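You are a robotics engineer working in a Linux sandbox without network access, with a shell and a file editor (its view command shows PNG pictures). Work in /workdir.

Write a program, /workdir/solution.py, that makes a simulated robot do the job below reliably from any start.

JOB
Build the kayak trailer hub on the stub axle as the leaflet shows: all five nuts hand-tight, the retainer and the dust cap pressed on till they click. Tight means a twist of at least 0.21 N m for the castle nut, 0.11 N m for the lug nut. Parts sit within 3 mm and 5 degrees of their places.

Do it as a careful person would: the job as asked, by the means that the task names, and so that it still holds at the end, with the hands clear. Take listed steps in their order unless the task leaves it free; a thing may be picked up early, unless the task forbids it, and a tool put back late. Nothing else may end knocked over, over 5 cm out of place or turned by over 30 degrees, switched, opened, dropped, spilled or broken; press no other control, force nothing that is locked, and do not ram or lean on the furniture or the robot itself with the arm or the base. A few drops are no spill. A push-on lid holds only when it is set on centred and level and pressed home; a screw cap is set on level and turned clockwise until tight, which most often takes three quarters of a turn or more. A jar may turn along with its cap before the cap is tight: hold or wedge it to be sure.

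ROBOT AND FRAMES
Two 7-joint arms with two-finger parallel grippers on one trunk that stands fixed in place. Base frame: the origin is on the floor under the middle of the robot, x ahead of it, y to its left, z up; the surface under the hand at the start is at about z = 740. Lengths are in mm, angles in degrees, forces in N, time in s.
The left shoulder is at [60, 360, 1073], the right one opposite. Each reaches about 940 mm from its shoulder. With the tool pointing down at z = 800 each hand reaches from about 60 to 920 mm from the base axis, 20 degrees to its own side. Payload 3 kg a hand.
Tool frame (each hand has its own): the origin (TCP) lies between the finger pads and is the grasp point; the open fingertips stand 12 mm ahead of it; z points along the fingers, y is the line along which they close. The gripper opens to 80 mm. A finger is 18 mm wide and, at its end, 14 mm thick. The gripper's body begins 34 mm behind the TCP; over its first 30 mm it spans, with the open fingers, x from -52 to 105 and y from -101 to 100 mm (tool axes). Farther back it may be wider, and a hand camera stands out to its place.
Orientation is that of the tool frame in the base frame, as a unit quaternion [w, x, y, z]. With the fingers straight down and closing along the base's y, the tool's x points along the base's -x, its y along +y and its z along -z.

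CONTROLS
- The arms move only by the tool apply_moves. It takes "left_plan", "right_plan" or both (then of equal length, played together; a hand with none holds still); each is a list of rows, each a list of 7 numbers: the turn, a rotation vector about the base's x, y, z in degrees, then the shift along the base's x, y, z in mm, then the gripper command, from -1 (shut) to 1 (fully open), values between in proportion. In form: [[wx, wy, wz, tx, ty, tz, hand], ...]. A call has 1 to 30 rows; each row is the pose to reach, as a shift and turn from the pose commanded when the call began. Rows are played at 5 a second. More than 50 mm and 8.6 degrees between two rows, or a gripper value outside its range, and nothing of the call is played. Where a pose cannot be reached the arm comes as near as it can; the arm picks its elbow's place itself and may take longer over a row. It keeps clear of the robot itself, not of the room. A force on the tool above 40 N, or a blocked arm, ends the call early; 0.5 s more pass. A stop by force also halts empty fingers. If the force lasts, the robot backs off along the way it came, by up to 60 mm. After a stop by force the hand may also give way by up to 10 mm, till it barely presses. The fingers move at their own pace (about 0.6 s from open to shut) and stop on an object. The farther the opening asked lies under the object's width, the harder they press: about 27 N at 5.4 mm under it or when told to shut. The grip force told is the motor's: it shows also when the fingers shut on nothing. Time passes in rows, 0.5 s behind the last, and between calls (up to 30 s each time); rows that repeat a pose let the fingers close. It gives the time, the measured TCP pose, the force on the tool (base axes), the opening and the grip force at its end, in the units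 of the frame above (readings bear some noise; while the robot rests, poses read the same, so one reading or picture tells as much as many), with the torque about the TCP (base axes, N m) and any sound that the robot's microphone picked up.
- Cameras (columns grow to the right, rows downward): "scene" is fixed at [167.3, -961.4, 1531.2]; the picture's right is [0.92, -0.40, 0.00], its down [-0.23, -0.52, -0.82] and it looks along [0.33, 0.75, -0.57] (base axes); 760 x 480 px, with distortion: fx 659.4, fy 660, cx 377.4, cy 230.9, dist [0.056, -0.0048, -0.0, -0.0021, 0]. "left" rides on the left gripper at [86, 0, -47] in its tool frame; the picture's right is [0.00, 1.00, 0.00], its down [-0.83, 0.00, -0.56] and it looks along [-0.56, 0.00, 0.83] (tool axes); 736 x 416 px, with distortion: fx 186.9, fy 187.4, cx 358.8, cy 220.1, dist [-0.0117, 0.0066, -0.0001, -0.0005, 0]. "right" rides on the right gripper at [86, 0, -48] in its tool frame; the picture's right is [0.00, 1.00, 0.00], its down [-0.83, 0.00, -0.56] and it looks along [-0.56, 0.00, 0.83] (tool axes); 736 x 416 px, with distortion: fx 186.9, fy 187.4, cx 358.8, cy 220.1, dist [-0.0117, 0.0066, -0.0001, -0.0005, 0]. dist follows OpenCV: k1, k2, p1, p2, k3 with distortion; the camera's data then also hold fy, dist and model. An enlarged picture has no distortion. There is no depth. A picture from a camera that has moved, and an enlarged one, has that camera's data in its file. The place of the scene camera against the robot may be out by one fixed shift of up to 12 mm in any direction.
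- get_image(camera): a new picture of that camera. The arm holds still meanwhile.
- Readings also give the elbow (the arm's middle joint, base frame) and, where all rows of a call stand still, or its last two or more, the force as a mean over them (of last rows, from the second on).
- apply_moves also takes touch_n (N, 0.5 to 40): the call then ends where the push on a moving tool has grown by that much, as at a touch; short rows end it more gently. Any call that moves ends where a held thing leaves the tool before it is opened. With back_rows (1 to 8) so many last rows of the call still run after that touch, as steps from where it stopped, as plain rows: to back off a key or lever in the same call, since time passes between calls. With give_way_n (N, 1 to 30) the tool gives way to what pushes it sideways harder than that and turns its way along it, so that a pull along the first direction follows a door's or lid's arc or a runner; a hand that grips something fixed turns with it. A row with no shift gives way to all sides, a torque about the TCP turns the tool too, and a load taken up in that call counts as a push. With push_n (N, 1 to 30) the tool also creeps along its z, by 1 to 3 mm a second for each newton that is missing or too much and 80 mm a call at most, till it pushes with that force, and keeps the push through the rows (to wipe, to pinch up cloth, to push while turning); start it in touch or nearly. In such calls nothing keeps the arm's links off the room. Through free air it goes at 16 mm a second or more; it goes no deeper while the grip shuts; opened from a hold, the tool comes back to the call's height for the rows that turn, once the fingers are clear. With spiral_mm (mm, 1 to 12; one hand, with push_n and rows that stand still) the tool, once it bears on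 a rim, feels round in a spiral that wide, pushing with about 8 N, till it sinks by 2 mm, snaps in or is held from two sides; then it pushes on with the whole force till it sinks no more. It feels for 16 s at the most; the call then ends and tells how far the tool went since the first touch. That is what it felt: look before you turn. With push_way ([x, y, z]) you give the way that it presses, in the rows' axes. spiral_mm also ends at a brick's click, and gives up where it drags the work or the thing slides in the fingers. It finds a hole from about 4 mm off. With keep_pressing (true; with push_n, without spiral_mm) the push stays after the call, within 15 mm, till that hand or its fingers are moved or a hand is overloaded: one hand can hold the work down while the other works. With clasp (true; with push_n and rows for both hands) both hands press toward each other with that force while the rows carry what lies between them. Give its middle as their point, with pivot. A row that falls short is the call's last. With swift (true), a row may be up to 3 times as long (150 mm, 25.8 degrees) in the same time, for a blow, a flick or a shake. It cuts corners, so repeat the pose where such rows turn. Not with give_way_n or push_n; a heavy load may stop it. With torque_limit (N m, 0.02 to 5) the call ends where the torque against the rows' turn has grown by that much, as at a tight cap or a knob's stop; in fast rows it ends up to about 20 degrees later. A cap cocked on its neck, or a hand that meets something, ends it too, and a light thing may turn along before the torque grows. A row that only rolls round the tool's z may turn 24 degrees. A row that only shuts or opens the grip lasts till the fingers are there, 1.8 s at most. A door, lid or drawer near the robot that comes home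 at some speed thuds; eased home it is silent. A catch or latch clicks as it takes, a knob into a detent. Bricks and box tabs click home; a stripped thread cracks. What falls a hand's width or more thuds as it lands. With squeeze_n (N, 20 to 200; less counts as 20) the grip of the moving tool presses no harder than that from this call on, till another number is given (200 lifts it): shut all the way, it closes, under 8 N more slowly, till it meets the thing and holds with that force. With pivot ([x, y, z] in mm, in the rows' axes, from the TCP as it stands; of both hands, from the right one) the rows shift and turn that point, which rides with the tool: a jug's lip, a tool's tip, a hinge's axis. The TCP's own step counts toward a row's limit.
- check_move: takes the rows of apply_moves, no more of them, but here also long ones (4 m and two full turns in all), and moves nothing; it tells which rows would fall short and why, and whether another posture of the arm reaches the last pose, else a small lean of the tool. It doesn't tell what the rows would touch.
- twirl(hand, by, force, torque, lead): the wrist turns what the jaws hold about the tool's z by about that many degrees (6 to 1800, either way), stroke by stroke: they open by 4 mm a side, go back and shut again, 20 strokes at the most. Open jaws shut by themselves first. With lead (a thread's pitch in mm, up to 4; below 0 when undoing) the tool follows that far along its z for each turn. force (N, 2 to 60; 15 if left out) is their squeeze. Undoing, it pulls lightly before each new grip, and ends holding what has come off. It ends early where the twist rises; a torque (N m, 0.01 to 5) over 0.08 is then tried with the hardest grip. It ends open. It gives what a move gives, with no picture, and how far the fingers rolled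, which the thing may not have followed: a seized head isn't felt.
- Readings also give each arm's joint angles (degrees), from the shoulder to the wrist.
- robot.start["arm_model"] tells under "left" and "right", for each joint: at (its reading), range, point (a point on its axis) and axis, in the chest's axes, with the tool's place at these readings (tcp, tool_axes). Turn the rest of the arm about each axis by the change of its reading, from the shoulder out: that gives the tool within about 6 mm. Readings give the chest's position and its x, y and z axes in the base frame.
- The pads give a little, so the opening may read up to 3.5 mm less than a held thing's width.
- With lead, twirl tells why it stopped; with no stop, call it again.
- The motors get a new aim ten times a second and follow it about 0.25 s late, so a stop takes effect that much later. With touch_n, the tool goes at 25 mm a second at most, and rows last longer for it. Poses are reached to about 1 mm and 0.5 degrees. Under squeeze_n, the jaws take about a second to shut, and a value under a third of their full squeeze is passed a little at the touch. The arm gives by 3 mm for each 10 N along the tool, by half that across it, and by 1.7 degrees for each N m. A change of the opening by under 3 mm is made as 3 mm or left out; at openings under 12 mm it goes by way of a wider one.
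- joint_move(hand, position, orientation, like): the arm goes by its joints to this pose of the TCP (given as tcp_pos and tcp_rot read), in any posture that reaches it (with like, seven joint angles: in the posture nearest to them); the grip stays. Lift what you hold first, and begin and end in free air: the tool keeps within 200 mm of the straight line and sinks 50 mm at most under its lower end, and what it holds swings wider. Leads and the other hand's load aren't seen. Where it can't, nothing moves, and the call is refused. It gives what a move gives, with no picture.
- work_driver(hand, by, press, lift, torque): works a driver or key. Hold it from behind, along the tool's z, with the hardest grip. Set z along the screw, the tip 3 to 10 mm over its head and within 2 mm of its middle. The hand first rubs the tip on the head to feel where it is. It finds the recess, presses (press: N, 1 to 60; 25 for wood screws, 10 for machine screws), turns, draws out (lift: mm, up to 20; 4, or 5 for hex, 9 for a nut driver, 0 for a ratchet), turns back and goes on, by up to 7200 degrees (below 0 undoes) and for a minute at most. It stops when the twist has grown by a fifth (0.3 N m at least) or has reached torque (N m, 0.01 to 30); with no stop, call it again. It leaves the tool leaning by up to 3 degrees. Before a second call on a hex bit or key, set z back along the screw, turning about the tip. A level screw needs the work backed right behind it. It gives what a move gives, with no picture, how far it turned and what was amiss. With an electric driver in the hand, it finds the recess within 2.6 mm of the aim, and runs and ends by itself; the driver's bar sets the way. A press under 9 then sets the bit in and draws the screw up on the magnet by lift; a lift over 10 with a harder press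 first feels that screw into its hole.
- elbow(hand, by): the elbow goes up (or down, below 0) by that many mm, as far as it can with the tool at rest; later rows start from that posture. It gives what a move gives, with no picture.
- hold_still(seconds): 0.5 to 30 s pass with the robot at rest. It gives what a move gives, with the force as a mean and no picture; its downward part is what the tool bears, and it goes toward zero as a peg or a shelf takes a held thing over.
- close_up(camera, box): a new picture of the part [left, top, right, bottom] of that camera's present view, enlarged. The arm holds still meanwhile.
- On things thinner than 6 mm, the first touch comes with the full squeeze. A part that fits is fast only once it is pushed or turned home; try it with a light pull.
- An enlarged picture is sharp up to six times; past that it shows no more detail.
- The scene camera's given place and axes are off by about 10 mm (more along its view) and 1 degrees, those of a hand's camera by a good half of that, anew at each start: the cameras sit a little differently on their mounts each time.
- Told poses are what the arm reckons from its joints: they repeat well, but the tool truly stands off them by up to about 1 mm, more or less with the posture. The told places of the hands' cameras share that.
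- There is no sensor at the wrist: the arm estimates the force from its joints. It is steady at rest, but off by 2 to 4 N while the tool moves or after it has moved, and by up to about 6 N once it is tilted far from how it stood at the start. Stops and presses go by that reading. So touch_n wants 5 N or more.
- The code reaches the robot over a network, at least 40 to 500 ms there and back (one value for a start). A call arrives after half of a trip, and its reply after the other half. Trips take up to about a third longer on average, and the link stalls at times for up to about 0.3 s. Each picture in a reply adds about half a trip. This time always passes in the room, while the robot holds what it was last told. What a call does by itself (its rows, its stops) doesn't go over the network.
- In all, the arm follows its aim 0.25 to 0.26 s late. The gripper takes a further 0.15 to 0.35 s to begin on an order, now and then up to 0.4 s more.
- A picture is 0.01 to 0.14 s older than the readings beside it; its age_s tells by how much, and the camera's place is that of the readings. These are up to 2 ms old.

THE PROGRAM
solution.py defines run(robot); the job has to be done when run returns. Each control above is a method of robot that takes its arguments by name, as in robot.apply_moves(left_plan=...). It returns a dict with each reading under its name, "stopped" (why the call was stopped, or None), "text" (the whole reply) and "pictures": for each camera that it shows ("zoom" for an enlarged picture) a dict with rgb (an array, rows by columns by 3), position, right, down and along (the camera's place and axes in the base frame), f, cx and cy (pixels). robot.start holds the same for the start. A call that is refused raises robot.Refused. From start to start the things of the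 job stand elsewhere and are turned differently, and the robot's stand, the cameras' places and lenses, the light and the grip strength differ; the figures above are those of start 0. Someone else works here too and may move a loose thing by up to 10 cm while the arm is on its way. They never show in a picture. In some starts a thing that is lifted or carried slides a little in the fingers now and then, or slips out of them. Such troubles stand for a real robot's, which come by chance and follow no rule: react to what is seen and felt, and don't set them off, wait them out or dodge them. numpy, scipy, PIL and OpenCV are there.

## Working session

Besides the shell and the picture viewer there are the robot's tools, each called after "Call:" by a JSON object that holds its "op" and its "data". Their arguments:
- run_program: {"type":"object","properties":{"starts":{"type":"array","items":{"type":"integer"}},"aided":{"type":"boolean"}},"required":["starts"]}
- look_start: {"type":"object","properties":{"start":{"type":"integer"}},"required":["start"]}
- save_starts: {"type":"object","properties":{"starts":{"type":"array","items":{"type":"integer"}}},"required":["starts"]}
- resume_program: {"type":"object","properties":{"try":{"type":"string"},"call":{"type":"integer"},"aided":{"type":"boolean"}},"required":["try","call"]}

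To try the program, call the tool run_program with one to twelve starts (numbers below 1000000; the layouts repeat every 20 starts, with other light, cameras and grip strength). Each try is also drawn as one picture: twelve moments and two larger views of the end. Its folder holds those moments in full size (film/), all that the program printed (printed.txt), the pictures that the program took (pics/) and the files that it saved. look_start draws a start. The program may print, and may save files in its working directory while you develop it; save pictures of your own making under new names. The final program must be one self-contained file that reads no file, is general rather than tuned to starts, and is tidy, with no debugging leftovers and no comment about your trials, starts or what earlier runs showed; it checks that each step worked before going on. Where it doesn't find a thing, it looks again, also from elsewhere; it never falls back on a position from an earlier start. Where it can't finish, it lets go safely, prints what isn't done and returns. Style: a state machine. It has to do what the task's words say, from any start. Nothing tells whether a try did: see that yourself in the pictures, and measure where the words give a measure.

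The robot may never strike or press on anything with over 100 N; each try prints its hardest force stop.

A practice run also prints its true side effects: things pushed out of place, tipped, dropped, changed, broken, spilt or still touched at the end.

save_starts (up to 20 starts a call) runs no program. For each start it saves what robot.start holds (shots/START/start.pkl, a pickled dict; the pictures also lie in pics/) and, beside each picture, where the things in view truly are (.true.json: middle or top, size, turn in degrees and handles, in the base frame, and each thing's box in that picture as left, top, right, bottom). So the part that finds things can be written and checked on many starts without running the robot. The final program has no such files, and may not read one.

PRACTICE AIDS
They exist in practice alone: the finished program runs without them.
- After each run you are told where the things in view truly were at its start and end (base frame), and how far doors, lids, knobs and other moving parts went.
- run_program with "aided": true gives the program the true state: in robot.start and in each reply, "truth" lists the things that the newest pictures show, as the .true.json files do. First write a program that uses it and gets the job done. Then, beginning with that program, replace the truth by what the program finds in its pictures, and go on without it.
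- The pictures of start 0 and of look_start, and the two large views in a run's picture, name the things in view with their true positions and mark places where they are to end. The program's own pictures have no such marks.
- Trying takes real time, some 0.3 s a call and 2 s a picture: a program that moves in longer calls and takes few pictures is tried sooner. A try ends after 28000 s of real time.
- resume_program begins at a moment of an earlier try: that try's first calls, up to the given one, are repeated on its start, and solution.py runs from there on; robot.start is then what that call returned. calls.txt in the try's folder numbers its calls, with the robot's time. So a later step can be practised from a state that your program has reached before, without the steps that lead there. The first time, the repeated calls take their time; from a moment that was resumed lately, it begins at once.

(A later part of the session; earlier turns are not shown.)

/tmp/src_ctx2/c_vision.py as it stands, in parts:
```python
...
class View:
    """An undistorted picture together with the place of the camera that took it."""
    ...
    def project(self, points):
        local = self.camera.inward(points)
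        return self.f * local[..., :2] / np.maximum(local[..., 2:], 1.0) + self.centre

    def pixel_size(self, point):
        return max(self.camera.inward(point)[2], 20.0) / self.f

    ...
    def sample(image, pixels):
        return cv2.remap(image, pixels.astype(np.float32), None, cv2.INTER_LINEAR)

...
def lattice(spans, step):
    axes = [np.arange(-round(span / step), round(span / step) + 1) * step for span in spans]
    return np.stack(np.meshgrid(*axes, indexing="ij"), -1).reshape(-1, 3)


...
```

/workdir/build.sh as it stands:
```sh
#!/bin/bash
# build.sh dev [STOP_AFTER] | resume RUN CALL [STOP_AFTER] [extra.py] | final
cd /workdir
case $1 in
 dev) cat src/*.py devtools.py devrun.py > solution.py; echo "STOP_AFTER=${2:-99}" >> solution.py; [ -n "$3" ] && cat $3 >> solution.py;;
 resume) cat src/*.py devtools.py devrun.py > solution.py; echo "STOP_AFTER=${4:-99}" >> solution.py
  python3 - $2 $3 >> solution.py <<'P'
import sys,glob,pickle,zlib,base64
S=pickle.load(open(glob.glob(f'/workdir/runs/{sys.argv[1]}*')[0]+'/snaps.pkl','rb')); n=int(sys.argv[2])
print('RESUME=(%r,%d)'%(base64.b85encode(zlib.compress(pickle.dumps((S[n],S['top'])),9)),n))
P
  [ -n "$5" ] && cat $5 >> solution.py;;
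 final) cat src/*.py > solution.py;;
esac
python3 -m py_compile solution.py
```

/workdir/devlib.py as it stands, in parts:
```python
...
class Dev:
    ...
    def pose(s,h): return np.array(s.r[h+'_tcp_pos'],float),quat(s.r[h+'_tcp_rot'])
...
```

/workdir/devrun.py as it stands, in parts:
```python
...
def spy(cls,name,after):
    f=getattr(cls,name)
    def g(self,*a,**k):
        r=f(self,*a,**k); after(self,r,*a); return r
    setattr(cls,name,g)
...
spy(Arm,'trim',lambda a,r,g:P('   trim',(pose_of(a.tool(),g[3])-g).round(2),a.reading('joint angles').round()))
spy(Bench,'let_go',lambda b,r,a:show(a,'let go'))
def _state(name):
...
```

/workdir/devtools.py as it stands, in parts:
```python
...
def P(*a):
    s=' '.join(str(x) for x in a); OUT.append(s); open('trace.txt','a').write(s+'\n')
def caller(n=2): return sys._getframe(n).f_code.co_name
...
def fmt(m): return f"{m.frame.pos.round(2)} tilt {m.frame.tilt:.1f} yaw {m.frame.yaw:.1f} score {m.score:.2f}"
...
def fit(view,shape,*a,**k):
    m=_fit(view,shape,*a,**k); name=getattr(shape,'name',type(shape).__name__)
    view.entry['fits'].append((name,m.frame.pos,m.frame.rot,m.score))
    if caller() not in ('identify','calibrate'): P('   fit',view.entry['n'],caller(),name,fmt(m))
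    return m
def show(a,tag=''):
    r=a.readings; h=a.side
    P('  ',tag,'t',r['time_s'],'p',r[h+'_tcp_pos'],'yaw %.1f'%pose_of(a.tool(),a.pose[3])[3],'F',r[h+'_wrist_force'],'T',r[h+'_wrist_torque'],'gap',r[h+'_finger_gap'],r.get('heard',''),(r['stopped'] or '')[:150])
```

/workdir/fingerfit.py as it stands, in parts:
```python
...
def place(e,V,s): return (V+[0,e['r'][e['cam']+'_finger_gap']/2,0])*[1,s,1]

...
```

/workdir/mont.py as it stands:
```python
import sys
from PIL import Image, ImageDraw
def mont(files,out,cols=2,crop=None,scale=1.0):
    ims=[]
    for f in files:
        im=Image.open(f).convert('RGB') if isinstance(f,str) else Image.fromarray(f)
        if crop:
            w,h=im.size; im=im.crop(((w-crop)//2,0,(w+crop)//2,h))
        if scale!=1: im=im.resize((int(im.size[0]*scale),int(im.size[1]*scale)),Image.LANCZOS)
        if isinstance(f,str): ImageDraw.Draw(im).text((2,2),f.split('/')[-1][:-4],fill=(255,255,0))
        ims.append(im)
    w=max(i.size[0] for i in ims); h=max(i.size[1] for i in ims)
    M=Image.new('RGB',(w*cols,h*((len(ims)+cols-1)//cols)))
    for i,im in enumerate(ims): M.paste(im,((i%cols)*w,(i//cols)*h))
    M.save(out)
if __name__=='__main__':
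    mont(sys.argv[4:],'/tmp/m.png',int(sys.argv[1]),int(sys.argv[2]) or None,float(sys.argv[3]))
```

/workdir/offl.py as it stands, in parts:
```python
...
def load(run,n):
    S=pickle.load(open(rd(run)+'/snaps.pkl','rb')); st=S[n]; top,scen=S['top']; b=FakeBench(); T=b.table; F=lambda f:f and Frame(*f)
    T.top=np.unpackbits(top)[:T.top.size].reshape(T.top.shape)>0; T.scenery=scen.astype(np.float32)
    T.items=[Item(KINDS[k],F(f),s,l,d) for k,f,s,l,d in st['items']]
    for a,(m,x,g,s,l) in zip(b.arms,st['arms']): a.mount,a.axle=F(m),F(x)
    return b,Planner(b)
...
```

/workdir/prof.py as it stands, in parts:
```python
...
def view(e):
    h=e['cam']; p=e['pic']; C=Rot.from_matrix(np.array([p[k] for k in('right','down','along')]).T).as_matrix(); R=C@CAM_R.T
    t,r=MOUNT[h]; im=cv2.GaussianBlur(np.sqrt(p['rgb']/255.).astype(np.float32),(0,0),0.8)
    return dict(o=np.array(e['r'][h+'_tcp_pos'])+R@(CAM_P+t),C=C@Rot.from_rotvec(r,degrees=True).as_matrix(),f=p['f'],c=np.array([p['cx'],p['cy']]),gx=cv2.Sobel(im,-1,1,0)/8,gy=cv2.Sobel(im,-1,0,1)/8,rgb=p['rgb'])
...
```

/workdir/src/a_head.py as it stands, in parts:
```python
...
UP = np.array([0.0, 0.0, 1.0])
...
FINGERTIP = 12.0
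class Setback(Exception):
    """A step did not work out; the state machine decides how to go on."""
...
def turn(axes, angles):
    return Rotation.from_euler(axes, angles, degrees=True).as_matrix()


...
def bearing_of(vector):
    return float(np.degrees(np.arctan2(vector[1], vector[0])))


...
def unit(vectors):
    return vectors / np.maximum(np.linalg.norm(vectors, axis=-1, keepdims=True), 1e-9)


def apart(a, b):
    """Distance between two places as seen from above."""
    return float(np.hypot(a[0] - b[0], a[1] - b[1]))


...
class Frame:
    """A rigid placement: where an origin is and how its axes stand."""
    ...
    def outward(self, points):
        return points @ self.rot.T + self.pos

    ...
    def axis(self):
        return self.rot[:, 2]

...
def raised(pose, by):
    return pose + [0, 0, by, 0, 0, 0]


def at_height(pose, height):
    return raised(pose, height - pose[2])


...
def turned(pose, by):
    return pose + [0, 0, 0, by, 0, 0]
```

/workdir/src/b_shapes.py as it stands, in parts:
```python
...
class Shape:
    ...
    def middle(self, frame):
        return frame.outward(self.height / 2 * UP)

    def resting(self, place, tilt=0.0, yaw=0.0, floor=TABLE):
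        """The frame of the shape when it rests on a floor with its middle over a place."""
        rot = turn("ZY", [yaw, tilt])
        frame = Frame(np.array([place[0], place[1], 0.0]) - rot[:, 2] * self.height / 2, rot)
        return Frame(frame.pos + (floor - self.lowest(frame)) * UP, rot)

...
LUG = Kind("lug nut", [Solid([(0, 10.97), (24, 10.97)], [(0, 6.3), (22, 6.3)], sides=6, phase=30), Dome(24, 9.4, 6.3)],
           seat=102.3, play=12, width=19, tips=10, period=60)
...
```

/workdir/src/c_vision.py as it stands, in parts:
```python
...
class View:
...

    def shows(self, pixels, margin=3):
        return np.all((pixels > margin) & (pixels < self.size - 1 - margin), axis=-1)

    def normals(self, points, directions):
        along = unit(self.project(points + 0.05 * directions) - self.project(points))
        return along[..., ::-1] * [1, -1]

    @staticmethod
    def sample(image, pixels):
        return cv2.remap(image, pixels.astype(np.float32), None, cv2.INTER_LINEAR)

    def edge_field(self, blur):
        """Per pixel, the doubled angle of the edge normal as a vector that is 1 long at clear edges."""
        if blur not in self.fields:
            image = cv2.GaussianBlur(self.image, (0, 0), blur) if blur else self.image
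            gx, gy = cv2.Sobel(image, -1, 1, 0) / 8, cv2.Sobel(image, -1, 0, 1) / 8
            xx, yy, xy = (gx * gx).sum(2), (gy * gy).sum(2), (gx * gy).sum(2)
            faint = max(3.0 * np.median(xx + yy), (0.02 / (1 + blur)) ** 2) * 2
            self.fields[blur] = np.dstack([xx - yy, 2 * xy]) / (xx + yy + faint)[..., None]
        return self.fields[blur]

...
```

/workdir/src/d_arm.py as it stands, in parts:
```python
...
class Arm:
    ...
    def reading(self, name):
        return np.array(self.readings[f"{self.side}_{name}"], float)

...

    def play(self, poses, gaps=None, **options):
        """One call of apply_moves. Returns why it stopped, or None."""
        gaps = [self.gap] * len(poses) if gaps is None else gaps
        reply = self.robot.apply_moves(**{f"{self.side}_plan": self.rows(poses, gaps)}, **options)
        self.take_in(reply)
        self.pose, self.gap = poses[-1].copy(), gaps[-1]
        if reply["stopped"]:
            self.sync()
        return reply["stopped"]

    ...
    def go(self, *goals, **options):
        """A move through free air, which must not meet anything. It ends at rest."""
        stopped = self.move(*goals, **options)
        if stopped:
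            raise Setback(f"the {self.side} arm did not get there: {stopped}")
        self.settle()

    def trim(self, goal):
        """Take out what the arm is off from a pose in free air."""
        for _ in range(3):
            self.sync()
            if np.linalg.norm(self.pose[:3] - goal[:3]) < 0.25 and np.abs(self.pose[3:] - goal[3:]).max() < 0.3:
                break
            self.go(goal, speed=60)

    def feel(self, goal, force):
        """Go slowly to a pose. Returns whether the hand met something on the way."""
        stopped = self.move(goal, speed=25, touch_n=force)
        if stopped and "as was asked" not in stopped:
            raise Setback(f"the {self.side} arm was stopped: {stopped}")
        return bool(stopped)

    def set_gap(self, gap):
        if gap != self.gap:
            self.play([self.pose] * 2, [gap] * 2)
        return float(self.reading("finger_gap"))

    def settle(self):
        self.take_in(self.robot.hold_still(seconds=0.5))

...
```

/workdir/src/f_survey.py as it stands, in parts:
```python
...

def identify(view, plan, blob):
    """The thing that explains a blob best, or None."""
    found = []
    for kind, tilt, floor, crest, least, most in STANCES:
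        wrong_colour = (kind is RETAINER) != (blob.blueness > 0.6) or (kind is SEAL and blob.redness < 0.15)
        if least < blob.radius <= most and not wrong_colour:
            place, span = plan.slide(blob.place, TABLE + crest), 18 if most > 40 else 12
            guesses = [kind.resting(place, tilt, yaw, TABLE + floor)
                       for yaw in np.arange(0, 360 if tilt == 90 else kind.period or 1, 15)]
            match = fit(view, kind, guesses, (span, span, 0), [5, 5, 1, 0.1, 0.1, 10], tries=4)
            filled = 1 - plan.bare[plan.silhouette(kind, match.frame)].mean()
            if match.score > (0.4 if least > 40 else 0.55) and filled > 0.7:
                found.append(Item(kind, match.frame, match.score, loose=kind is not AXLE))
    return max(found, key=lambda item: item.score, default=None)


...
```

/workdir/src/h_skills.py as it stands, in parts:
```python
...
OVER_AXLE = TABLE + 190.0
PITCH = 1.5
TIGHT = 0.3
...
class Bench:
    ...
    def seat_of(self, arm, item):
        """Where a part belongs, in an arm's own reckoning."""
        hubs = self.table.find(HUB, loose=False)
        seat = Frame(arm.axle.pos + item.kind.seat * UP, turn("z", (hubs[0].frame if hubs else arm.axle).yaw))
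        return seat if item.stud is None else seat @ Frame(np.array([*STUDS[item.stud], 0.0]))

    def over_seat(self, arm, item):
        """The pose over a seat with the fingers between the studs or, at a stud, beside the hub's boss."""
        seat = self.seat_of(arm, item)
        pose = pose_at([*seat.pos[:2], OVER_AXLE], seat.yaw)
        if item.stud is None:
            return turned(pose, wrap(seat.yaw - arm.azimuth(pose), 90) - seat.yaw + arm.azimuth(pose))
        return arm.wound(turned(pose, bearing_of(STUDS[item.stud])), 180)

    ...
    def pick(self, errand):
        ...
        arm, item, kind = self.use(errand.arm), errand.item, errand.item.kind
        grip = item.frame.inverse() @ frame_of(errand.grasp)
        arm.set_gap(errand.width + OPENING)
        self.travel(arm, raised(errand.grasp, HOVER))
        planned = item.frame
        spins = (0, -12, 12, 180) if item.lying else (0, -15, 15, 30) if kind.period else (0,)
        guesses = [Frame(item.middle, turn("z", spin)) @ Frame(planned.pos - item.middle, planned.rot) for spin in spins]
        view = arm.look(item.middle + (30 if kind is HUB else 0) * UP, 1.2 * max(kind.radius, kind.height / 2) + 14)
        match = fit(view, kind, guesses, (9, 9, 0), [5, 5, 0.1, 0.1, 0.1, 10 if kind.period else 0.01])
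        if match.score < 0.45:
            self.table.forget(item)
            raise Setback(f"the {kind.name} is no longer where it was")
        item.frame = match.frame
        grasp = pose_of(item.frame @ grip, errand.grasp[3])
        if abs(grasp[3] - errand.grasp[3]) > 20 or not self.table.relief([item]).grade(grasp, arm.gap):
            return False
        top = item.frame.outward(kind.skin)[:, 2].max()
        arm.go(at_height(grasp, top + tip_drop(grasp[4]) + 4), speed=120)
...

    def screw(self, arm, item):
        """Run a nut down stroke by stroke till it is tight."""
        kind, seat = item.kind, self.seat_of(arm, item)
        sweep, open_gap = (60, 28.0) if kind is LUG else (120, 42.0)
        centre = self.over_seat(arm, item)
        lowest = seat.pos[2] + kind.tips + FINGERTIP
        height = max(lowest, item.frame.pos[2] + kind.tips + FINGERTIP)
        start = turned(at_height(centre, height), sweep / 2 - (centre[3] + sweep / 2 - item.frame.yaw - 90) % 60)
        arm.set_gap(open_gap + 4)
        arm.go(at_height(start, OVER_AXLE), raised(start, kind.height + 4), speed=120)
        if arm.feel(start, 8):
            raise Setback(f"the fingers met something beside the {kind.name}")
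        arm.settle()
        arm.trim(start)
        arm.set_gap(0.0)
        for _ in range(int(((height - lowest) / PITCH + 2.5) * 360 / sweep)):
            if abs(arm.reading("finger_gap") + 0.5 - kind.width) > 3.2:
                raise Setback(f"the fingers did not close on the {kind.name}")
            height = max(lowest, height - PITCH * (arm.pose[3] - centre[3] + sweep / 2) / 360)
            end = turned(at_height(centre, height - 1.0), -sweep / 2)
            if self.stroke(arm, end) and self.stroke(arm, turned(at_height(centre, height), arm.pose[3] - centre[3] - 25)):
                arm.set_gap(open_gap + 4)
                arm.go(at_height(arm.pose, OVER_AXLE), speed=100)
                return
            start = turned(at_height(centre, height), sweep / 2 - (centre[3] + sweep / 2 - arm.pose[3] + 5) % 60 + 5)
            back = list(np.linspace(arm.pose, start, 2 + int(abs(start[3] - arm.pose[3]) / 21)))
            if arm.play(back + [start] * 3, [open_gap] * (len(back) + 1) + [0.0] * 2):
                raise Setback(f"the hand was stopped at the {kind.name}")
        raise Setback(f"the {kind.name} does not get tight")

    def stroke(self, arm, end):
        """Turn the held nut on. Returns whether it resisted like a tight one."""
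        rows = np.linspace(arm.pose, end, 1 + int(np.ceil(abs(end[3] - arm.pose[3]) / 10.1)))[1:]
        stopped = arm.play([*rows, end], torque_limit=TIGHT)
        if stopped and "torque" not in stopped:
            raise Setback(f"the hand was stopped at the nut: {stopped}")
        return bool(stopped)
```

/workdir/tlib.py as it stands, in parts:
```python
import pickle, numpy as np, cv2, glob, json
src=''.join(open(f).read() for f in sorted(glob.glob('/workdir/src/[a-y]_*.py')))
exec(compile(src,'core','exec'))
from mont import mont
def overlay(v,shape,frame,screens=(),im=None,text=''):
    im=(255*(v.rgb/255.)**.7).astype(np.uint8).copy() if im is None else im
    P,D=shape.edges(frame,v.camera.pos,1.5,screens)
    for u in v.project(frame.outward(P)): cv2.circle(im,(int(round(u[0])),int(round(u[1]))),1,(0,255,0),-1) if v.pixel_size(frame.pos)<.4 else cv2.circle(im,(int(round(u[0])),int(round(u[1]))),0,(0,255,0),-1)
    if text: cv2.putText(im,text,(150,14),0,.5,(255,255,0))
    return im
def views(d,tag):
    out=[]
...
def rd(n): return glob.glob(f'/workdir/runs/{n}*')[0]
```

```bash
cd /workdir && cat > t_.py <<'E'
from tlib import *
np.set_printoptions(suppress=True,linewidth=200,precision=2)
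data=[]
for d in sorted(glob.glob('runs/02[23]_*')):
    try: T=pickle.load(open(d+'/truth.pkl','rb'))
    except Exception as e: print(d,e); continue
    lugs=[t for t in T if t['name']=='lug nut']
    for v in views(d,'blob'):
        for t in lugs:
            c=np.array(t['centre']); u=v.project(c)
            if np.abs(u-v.size/2).max()<60 and v.pixel_size(c)<.5: data.append((v,c,t['yaw'],d[5:]))
print(len(data))
for v in views(rd('030'),'pick,study'):
    e=v.entry
    if e['tag']=='pick' and e['fits'][0][2][2,2]<.5:
        f=Frame(*e['fits'][0][1:3]); c=LUG.middle(f)
        for p,y in (((565,-250),76),((515,-214),-162+180),((645,-245),-25),((650,409),-144),((545,162),-27),((515,214),-18)):
            if apart(p,c)<20: data.append((v,c,y,'030_%d'%e['n']))
print(len(data))
out=[]
for v,c,yaw,name in data:
    ms=[fit(v,LUG,[LUG.resting(c,90,yaw+k)],(10,10,0),[5,5,.1,.1,.1,10],tries=4) for k in (0,180)]
    out.append((name,[(m.frame.pos,m.frame.rot,m.score) for m in ms],{k:v.entry[k] for k in ('f','cx','cy','campos','camrot')}|{'rgb':v.rgb}))
pickle.dump(out,open('/tmp/lugs.pkl','wb'))
E
python3 t_.py
cat > t2_.py <<'E'
from tlib import *
np.set_printoptions(suppress=True,linewidth=200,precision=2)
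out=pickle.load(open('/tmp/lugs.pkl','rb'))
def gleam(view,frame):
    side=np.cross(UP,frame.axis)
    pts=np.array([frame.pos+(24+a)*frame.axis+s*side+np.sqrt(9.4**2*(1-(a/6.3)**2)-s*s)*UP for a in (1.5,2.5,3.5) for s in (-3,-1.5,0,1.5,3)])
    c=view.sample(view.image,view.project(pts)[None])[0]
    return c
ims=[]
for name,ms,e in out:
    v=View(e,Frame(e['campos'],e['camrot']))
    best=max(ms,key=lambda m:m[2]); f=Frame(*best[:2]); ok=best is ms[0]
    g=f@Frame(24*UP,turn('x',180))
    if not ok: f,g=g,f
    a,b=gleam(v,f),gleam(v,g); sight=unit(v.camera.pos-f.pos)
    st=lambda c:(c[:,2].mean(), (c[:,2]/c[:,0]).mean())
    print(name,'%.2f %.2f'%(ms[0][2],ms[1][2]),'facing %.2f'%(sight@f.axis),np.array(st(a)),np.array(st(b)),'BAD' if st(a)[0]<st(b)[0]+.05 else '')
E
python3 t2_.py | awk '{print}' | (head -100)
```

```text
runs/022_start8 [Errno 2] No such file or directory: 'runs/022_start8/truth.pkl'
135
154
023_start12 0.67 0.54 facing 0.14 [0.71 0.93] [0.61 0.78] 
023_start12 0.69 0.58 facing 0.14 [0.68 0.93] [0.58 0.78] 
023_start12 0.75 0.60 facing 0.30 [0.88 0.95] [0.55 0.75] 
023_start12 0.74 0.63 facing 0.29 [0.9  0.96] [0.56 0.75] 
023_start12 0.73 0.78 facing 0.05 [0.87 0.96] [0.54 0.76] 
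023_start12 0.72 0.58 facing 0.30 [0.85 0.94] [0.43 0.73] 
023_start12 0.74 0.56 facing 0.55 [0.87 0.95] [0.42 0.74] 
023_start12 0.75 0.68 facing 0.00 [0.7  0.91] [0.46 0.75] 
023_start12 0.77 0.70 facing -0.71 [0.65 0.88] [0.3  0.77] 
023_start12 0.75 0.66 facing -0.32 [0.66 0.88] [0.2  0.82] 
023_start12 0.79 0.75 facing -0.74 [0.64 0.83] [0.36 0.77] 
023_start12 0.73 0.70 facing -0.14 [0.69 0.88] [0.49 0.74] 
023_start12 0.57 0.50 facing -0.02 [0.89 0.98] [0.45 0.83] 
023_start12 0.48 0.49 facing 0.42 [0.86 1.01] [0.51 0.82] 
023_start12 0.56 0.47 facing 0.38 [0.79 0.96] [0.53 0.78] 
023_start12 0.64 0.58 facing -0.08 [0.57 0.91] [0.51 0.79] 
023_start12 0.77 0.71 facing -0.34 [0.83 0.99] [0.3  0.82] 
023_start12 0.64 0.53 facing 0.59 [0.88 0.99] [0.48 0.78] 
023_start12 0.79 0.76 facing -0.35 [0.83 1.  ] [0.21 0.94] 
023_start12 0.67 0.66 facing -0.35 [0.6 0.9] [0.31 0.84] 
023_start12 0.72 0.67 facing -0.10 [0.96 1.  ] [0.63 0.82] 
023_start12 0.74 0.70 facing -0.39 [0.73 0.95] [0.17 0.9 ] 
023_start12 0.74 0.71 facing -0.39 [0.72 0.95] [0.17 0.9 ] 
023_start12 0.74 0.55 facing 0.27 [0.97 1.  ] [0.6  0.83] 
023_start12 0.76 0.59 facing 0.36 [0.84 1.01] [0.52 0.81] 
023_start15 0.75 0.85 facing -0.07 [0.75 0.96] [0.21 0.71] 
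023_start15 0.70 0.76 facing -0.09 [0.9  0.99] [0.23 0.72] 
023_start15 0.75 0.78 facing -0.12 [0.92 1.01] [0.17 0.72] 
023_start15 0.86 0.84 facing -0.36 [0.93 1.  ] [0.28 0.87] 
023_start15 0.74 0.61 facing 0.56 [0.88 1.  ] [0.45 0.77] 
023_start15 0.71 0.62 facing 0.16 [0.65 0.91] [0.41 0.76] 
023_start15 0.76 0.73 facing -0.15 [0.91 0.99] [0.49 0.79] 
023_start15 0.67 0.57 facing 0.57 [0.85 1.  ] [0.43 0.77] 
023_start15 0.82 0.72 facing 0.08 [0.91 1.  ] [0.72 0.88] 
023_start15 0.86 0.72 facing 0.40 [0.68 0.94] [0.49 0.78] 
023_start15 0.83 0.65 facing 0.24 [0.91 1.  ] [0.51 0.8 ] 
023_start15 0.75 0.55 facing 0.62 [0.95 1.  ] [0.62 0.81] 
023_start15 0.62 0.52 facing 0.45 [0.95 1.  ] [0.6  0.81] 
023_start15 0.69 0.63 facing -0.01 [0.96 0.99] [0.4 0.8] 
023_start15 0.73 0.57 facing 0.23 [0.99 1.  ] [0.54 0.81] 
023_start15 0.47 0.45 facing -0.03 [0.85 0.99] [0.67 0.89] 
023_start15 0.49 0.51 facing -0.16 [0.67 0.94] [0.46 0.86] 
023_start19 0.51 0.43 facing 0.28 [0.9  1.04] [0.47 0.84] 
023_start19 0.71 0.55 facing 0.27 [0.67 0.94] [0.66 0.89] BAD
023_start19 0.77 0.58 facing 0.54 [0.95 1.03] [0.68 0.88] 
023_start19 0.64 0.57 facing 0.11 [0.7  0.96] [0.74 0.95] BAD
023_start19 0.79 0.63 facing 0.49 [0.83 1.05] [0.7  0.94] 
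023_start19 0.43 0.42 facing -0.52 [0.51 0.84] [0.26 0.94] 
023_start19 0.69 0.68 facing 0.08 [0.81 1.01] [0.64 0.9 ] 
023_start19 0.48 0.48 facing -0.39 [0.5  0.85] [0.22 0.96] 
023_start19 0.51 0.42 facing 0.68 [0.88 1.05] [0.57 0.82] 
023_start19 0.78 0.61 facing 0.41 [0.86 1.03] [0.62 0.88] 
023_start19 0.79 0.60 facing 0.41 [0.81 1.03] [0.59 0.88] 
023_start19 0.79 0.62 facing 0.31 [0.84 1.03] [0.57 0.85] 
023_start19 0.57 0.58 facing -0.23 [0.51 0.86] [0.38 0.86] 
023_start19 0.44 0.36 facing 0.57 [0.81 1.06] [0.55 0.84] 
023_start19 0.56 0.51 facing 0.12 [0.84 1.04] [0.41 0.83] 
023_start19 0.78 0.64 facing 0.69 [0.97 1.03] [0.69 0.88] 
023_start19 0.70 0.48 facing 0.40 [0.68 0.95] [0.6  0.85] 
023_start19 0.70 0.48 facing 0.40 [0.7  0.96] [0.6  0.85] 
023_start19 0.71 0.69 facing -0.68 [0.54 0.91] [0.43 0.93] 
023_start19 0.72 0.69 facing -0.68 [0.54 0.92] [0.42 0.93] 
023_start19 0.70 0.63 facing -0.61 [0.51 0.87] [0.33 0.87] 
023_start19 0.63 0.66 facing -0.07 [0.56 0.95] [0.54 0.94] BAD
023_start19 0.60 0.59 facing -0.15 [0.58 0.92] [0.48 0.9 ] 
023_start19 0.66 0.57 facing 0.01 [0.66 0.94] [0.51 0.84] 
023_start19 0.68 0.67 facing -0.22 [0.62 0.94] [0.29 0.82] 
023_start19 0.75 0.73 facing -0.52 [0.51 0.83] [0.37 0.83] 
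023_start19 0.74 0.72 facing -0.71 [0.5  0.92] [0.39 0.89] 
023_start19 0.75 0.71 facing -0.71 [0.48 0.92] [0.4 0.9] 
023_start5 0.51 0.48 facing -0.45 [0.61 0.94] [0.3  0.82] 
023_start5 0.62 0.52 facing 0.28 [0.97 1.01] [0.4  0.77] 
023_start5 0.67 0.54 facing 0.61 [0.89 1.  ] [0.48 0.78] 
023_start5 0.75 0.75 facing -0.39 [0.65 0.95] [0.22 0.87] 
023_start5 0.55 0.51 facing 0.05 [0.83 1.01] [0.49 0.81] 
023_start5 0.69 0.69 facing -0.11 [0.9  1.01] [0.41 0.78] 
023_start5 0.64 0.63 facing -0.15 [0.7  0.97] [0.39 0.81] 
023_start5 0.60 0.67 facing -0.61 [0.47 0.88] [0.29 0.82] 
023_start5 0.63 0.55 facing 0.20 [0.87 1.03] [0.54 0.86] 
023_start5 0.72 0.73 facing -0.13 [0.76 1.  ] [0.39 0.93] 
023_start5 0.84 0.81 facing -0.27 [0.74 1.  ] [0.36 0.9 ] 
023_start5 0.71 0.64 facing 0.01 [0.94 1.05] [0.59 0.84] 
023_start5 0.76 0.60 facing 0.50 [0.81 1.03] [0.55 0.8 ] 
023_start5 0.77 0.76 facing -0.19 [0.65 0.99] [0.22 0.79] 
023_start5 0.76 0.64 facing 0.27 [0.95 1.05] [0.62 0.84] 
023_start5 0.67 0.61 facing 0.12 [0.87 1.03] [0.44 0.83] 
023_start5 0.78 0.63 facing 0.31 [0.75 1.03] [0.47 0.77] 
023_start5 0.67 0.45 facing 0.48 [0.85 1.04] [0.53 0.85] 
023_start5 0.78 0.64 facing 0.30 [0.78 1.03] [0.5  0.78] 
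023_start8 0.69 0.62 facing -0.26 [0.95 1.02] [0.3  0.83] 
023_start8 0.75 0.60 facing 0.40 [0.94 1.02] [0.62 0.82] 
023_start8 0.81 0.75 facing -0.66 [0.83 0.98] [0.38 0.89] 
023_start8 0.74 0.58 facing 0.30 [0.9  1.03] [0.52 0.81] 
023_start8 0.78 0.59 facing 0.47 [0.96 1.01] [0.56 0.83] 
023_start8 0.79 0.69 facing -0.66 [0.85 0.97] [0.4  0.89] 
023_start8 0.79 0.79 facing -0.39 [0.77 0.98] [0.18 0.9 ] 
023_start8 0.83 0.79 facing -0.26 [0.65 0.9 ] [0.31 0.84] 
023_start8 0.86 0.81 facing 0.01 [0.78 0.97] [0.35 0.8 ] 
023_start8 0.75 0.59 facing 0.72 [0.88 1.02] [0.6 0.8] 
023_start8 0.79 0.73 facing -0.46 [0.84 0.99] [0.29 0.92] 
```

```bash
cd /workdir && cat >> t2_.py <<'E'
E
python3 - <<'E'
s=open('/workdir/t2_.py').read()
s=s.replace("    print(name,","    D=st(a)[0]-st(b)[0]+(ms[0][2]-ms[1][2]); ALL.append(D)\n    if D<.15: im=overlay(v,LUG,f,text=name)[::-1,::-1]; ims.append(np.ascontiguousarray(im[:,130:-130]))\n    if D<.15 or name[:3]=='030': print('D %.2f'%D,name,").replace("ims=[]","ims=[];ALL=[]")+"print(np.sort(ALL)[:12]); mont(ims,'/tmp/m.png',4,None,.6)\n"
open('/workdir/t2_.py','w').write(s)
E
python3 t2_.py
```

```text
D 0.11 023_start12 0.64 0.58 facing -0.08 [0.57 0.91] [0.51 0.79] 
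D 0.02 023_start19 0.64 0.57 facing 0.11 [0.7  0.96] [0.74 0.95] BAD
D 0.11 023_start19 0.57 0.58 facing -0.23 [0.51 0.86] [0.38 0.86] 
D 0.13 023_start19 0.71 0.69 facing -0.68 [0.54 0.91] [0.43 0.93] 
D 0.14 023_start19 0.72 0.69 facing -0.68 [0.54 0.92] [0.42 0.93] 
D -0.01 023_start19 0.63 0.66 facing -0.07 [0.56 0.95] [0.54 0.94] BAD
D 0.12 023_start19 0.60 0.59 facing -0.15 [0.58 0.92] [0.48 0.9 ] 
D 0.13 023_start19 0.74 0.72 facing -0.71 [0.5  0.92] [0.39 0.89] 
D 0.12 023_start19 0.75 0.71 facing -0.71 [0.48 0.92] [0.4 0.9] 
D 0.10 023_start5 0.60 0.67 facing -0.61 [0.47 0.88] [0.29 0.82] 
D -0.25 023_start8 0.58 0.52 facing -0.00 [0.53 0.82] [0.83 1.01] BAD
D 0.02 023_start9 0.78 0.78 facing 0.09 [0.55 0.81] [0.53 0.75] BAD
D 0.01 023_start9 0.61 0.63 facing -0.14 [0.5  0.77] [0.46 0.8 ] BAD
D 0.08 023_start9 0.78 0.82 facing -0.06 [0.65 0.91] [0.54 0.75] 
D 0.30 030_0 0.73 0.62 facing -0.54 [0.44 0.81] [0.25 0.92] 
D 0.12 030_3 0.65 0.69 facing 0.04 [0.78 1.01] [0.62 0.87] 
D 0.21 030_4 0.64 0.71 facing 0.14 [0.76 1.02] [0.48 0.9 ] 
D 0.14 030_8 0.64 0.67 facing 0.04 [0.73 1.03] [0.56 0.87] 
D 0.37 030_9 0.66 0.61 facing 0.12 [0.77 1.04] [0.45 0.83] 
D 0.12 030_10 0.64 0.70 facing 0.03 [0.76 1.03] [0.58 0.87] 
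D 0.39 030_11 0.67 0.61 facing 0.11 [0.76 1.04] [0.44 0.83] 
D 0.12 030_12 0.65 0.70 facing 0.03 [0.72 1.03] [0.55 0.87] 
D 0.37 030_13 0.64 0.58 facing 0.12 [0.75 1.04] [0.44 0.83] 
D 0.12 030_14 0.67 0.72 facing 0.04 [0.72 1.03] [0.55 0.87] 
D 0.37 030_15 0.60 0.56 facing 0.11 [0.78 1.04] [0.45 0.82] 
D 0.13 030_16 0.66 0.69 facing 0.04 [0.75 1.04] [0.59 0.87] 
D 0.37 030_17 0.61 0.56 facing 0.11 [0.75 1.04] [0.43 0.82] 
D 0.13 030_18 0.64 0.68 facing 0.04 [0.75 1.03] [0.58 0.87] 
D 0.58 030_29 0.54 0.60 facing 0.02 [0.88 1.01] [0.24 0.72] 
D 0.68 030_30 0.63 0.62 facing 0.13 [0.88 1.02] [0.21 0.74] 
D 0.69 030_31 0.61 0.56 facing 0.01 [0.87 1.01] [0.24 0.72] 
D 0.39 030_42 0.81 0.73 facing -0.57 [0.54 0.85] [0.22 0.92] 
D 0.32 030_45 0.71 0.63 facing 0.01 [0.73 1.  ] [0.5  0.85] 
[-0.25 -0.01  0.01  0.02  0.02  0.08  0.1   0.11  0.11  0.12  0.12  0.12]
```

View /tmp/m.png

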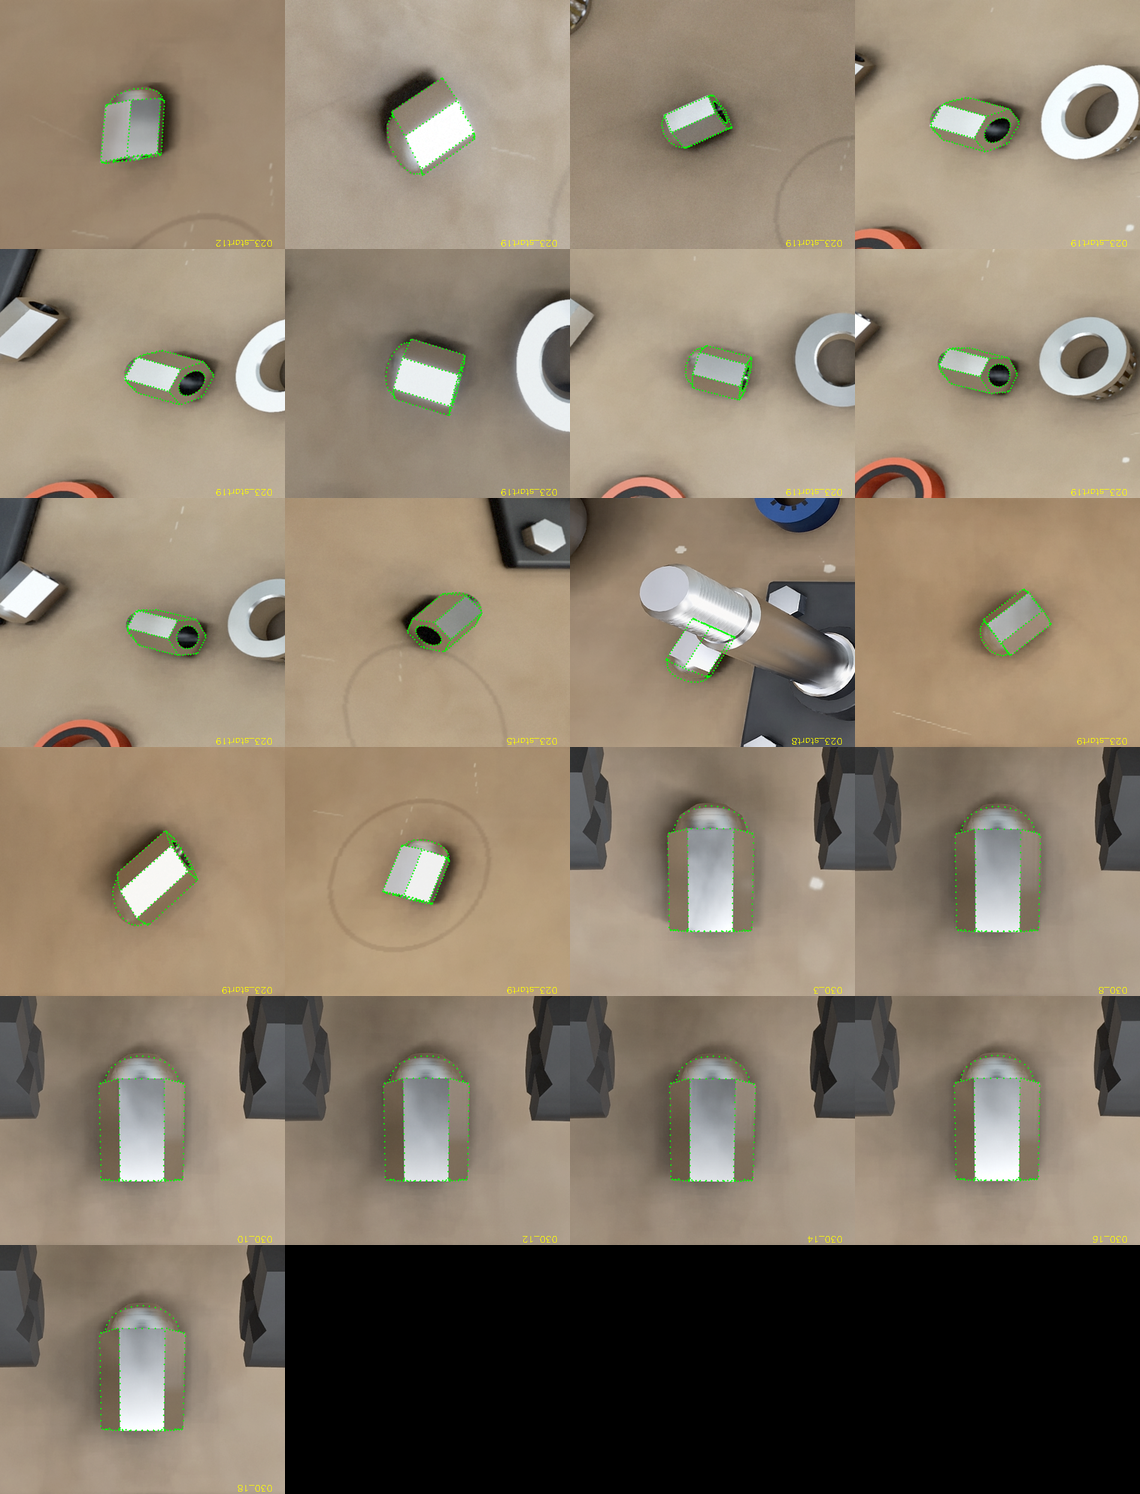

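```bash
cd /workdir && python3 - <<'E'
def sub(p,a,b):
    s=open(p).read(); assert s.count(a)==1,(p,a,s.count(a)); open(p,'w').write(s.replace(a,b))
sub('src/f_survey.py','''def identify(view, plan, blob):''','''def dome_right(view, frame):
    """A lying lug nut mirrors the table, so its outline hardly tells its ends apart; the gleam of its dome does."""
    def gleam(lug):
        crown = lattice((1, 3, 0), 1.0) @ turn("z", bearing_of(lug.axis)).T + lug.outward(26.5 * UP) + 8.2 * UP
        red, _, blue = view.sample(view.image, view.project(crown)[None])[0].mean(0)
        return 2 * blue - red

    return max((frame, frame @ Frame(24 * UP, turn("x", 180))), key=gleam)


def resting_fit(view, kind, guesses, span, tries=3):
    """The best placement of a part that rests in the way of the guesses, within a span of them."""
    match = fit(view, kind, guesses, (span, span, 0), [5, 5, 1, 0.1, 0.1, 10 if kind.period else 0.01], tries=tries)
    eye, (place, rot) = view.camera.pos, (match.frame.pos, match.frame.rot)
    match.frame = Frame(eye + (place - eye) * (eye[2] - guesses[0].pos[2]) / (eye[2] - place[2]), rot)
    if kind is LUG and 45 < match.frame.tilt < 135:
        match.frame = dome_right(view, match.frame)
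    return match


def identify(view, plan, blob):''')
sub('src/f_survey.py',"match = fit(view, kind, guesses, (span, span, 0), [5, 5, 1, 0.1, 0.1, 10], tries=4)","match = resting_fit(view, kind, guesses, span, tries=4)")
sub('src/h_skills.py',"""        match = fit(view, kind, guesses, (9, 9, 0), [5, 5, 0.1, 0.1, 0.1, 10 if kind.period else 0.01])
        if match.score < 0.45:""","""        match = resting_fit(view, kind, guesses, 9)
        if match.score < (0.36 if kind is LUG else 0.45):""")
s=open('src/h_skills.py').read()
i=s.index('    def screw(self')
s=s[:i]+'''    def screw(self, arm, item):
        """Run a nut down stroke by stroke till it is so tight that the jaws ride up its corners."""
        kind, centre = item.kind, self.over_seat(arm, item)
        sweep, open_gap = (60, 28.0) if kind is LUG else (120, 42.0)
        lowest = self.seat_of(arm, item).pos[2] + kind.tips + FINGERTIP
        height = max(lowest, item.frame.pos[2] + kind.tips + FINGERTIP)
        start = turned(at_height(centre, height), sweep / 2 - (centre[3] + sweep / 2 - item.frame.yaw - 90) % 60)
        arm.set_gap(open_gap + 4)
        arm.go(at_height(start, OVER_AXLE), raised(start, kind.height + 4), speed=120)
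        if arm.feel(start, 8):
            raise Setback(f"the fingers met something beside the {kind.name}")
        arm.settle()
        arm.trim(start)
        arm.set_gap(0.0)
        flats = kind.width
        for _ in range(int(((height - lowest) / PITCH + 2.5) * 360 / sweep)):
            flats = min(flats, float(arm.reading("finger_gap")))
            if not -2 < arm.reading("finger_gap") - kind.width < 3.5:
                raise Setback(f"the fingers did not close on the {kind.name}")
            height = max(lowest, height - PITCH * (arm.pose[3] - centre[3] + sweep / 2) / 360)
            end = turned(at_height(centre, height - 1.0), -sweep / 2)
            ahead = arm.rolls(arm.pose, end) if height > lowest + 1.2 else []
            if not ahead and self.tighten(arm, end, flats):
                arm.set_gap(open_gap + 4)
                arm.go(at_height(arm.pose, OVER_AXLE), speed=100)
                return
            back = [end, *arm.rolls(end, turned(at_height(centre, height), sweep / 2))]
            if arm.play(ahead + back + back[-1:] * 2, [0.0] * len(ahead) + [open_gap] * len(back) + [0.0] * 2):
                raise Setback(f"the hand was stopped at the {kind.name}")
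        raise Setback(f"the {kind.name} does not get tight")

    def tighten(self, arm, end, flats):
        """One stroke in small steps. Returns whether the nut stood still and forced the jaws apart."""
        for _ in range(20):
            goal = turned(end, max(0.0, arm.pose[3] - end[3] - 20))
            stopped = arm.play([(arm.pose + goal) / 2, goal, goal], torque_limit=TIGHT)
            if stopped and "torque" not in stopped:
                raise Setback(f"the hand was stopped at the nut: {stopped}")
            if arm.reading("finger_gap") > flats + 0.6:
                return True
            if arm.pose[3] < end[3] + 1:
                break
        return False
'''
open('src/h_skills.py','w').write(s)
sub('src/d_arm.py','''    def play(self, poses''','''    @staticmethod
    def rolls(start, end):
        """Poses for a brisk roll about the tool's own axis."""
        return list(np.linspace(start, end, 1 + int(np.ceil(abs(end[3] - start[3]) / 21 + 0.01)))[1:])

    def play(self, poses''')
sub('devrun.py',"if caller() not" if False else "spy(Bench,'let_go'","spy(Arm,'play',lambda a,r,*_:sys._getframe(2).f_code.co_name=='tighten' and not r and show(a,'step'))\nspy(Bench,'let_go'")
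sub('devtools.py',"if caller() not in ('identify','calibrate'): P('   fit',view.entry['n'],caller(),name,fmt(m))","who=caller(3) if caller()=='resting_fit' else caller()\n    if who not in ('identify','calibrate'): P('   fit',view.entry['n'],who,name,fmt(m))")
E
./build.sh resume 025 493 6
```

```text
(no output)
```

Call:
{"op": "resume_program", "data": {"try": "025_start0", "call": 493, "aided": true}}

```text
start 0: the program ran to its end; ended at 693 s after 84 calls; force stops 0; side effects: none; picture: runs/031_start0/film.png
truly, at the start (base frame, mm): grease seal middle [546.0, 26.0, 744.0], turned 7.0 degrees; taper bearing middle [715.0, 290.0, 748.0], turned 172.0 degrees; taper bearing middle [516.0, -139.0, 747.0], turned -81.0 degrees; alloy wheel hub middle [727.0, 133.0, 786.0], turned -176.0 degrees; spindle washer middle [788.0, -14.0, 760.0], turned -75.0 degrees; castle nut middle [607.0, -116.0, 749.0], turned 156.0 degrees; blue nut retainer middle [568.0, -327.0, 746.0], turned -53.0 degrees; lug nut middle [545.0, 162.0, 749.0], turned -27.0 degrees; lug nut middle [650.0, 409.0, 749.0], turned -144.0 degrees; lug nut middle [566.0, -250.0, 749.0], turned 76.0 degrees; lug nut middle [645.0, -245.0, 749.0], turned -25.0 degrees; dust cap middle [461.0, 14.0, 756.0], turned 127.0 degrees
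truly, at the end (base frame, mm): taper bearing middle [650.0, 0.0, 842.0], turned -118.0 degrees; alloy wheel hub middle [650.0, 0.0, 817.0], turned -179.0 degrees; spindle washer middle [650.0, 0.0, 852.0], turned -132.0 degrees; castle nut middle [650.0, 0.0, 863.0], turned 83.0 degrees; blue nut retainer middle [568.0, -327.0, 746.0], turned -53.0 degrees; lug nut middle [545.0, 162.0, 749.0], turned -27.0 degrees; lug nut middle [650.0, 409.0, 749.0], turned -144.0 degrees; lug nut middle [566.0, -250.0, 749.0], turned 76.0 degrees; lug nut middle [645.0, -245.0, 749.0], turned -25.0 degrees; dust cap middle [461.0, 14.0, 756.0], turned 127.0 degrees; washer stand middle [788.0, -14.0, 752.0], turned -75.0 degrees; leaflet middle [946.0, 18.0, 873.0], turned -90.0 degrees
step 6 calls 577 real 225 cpu 2
```

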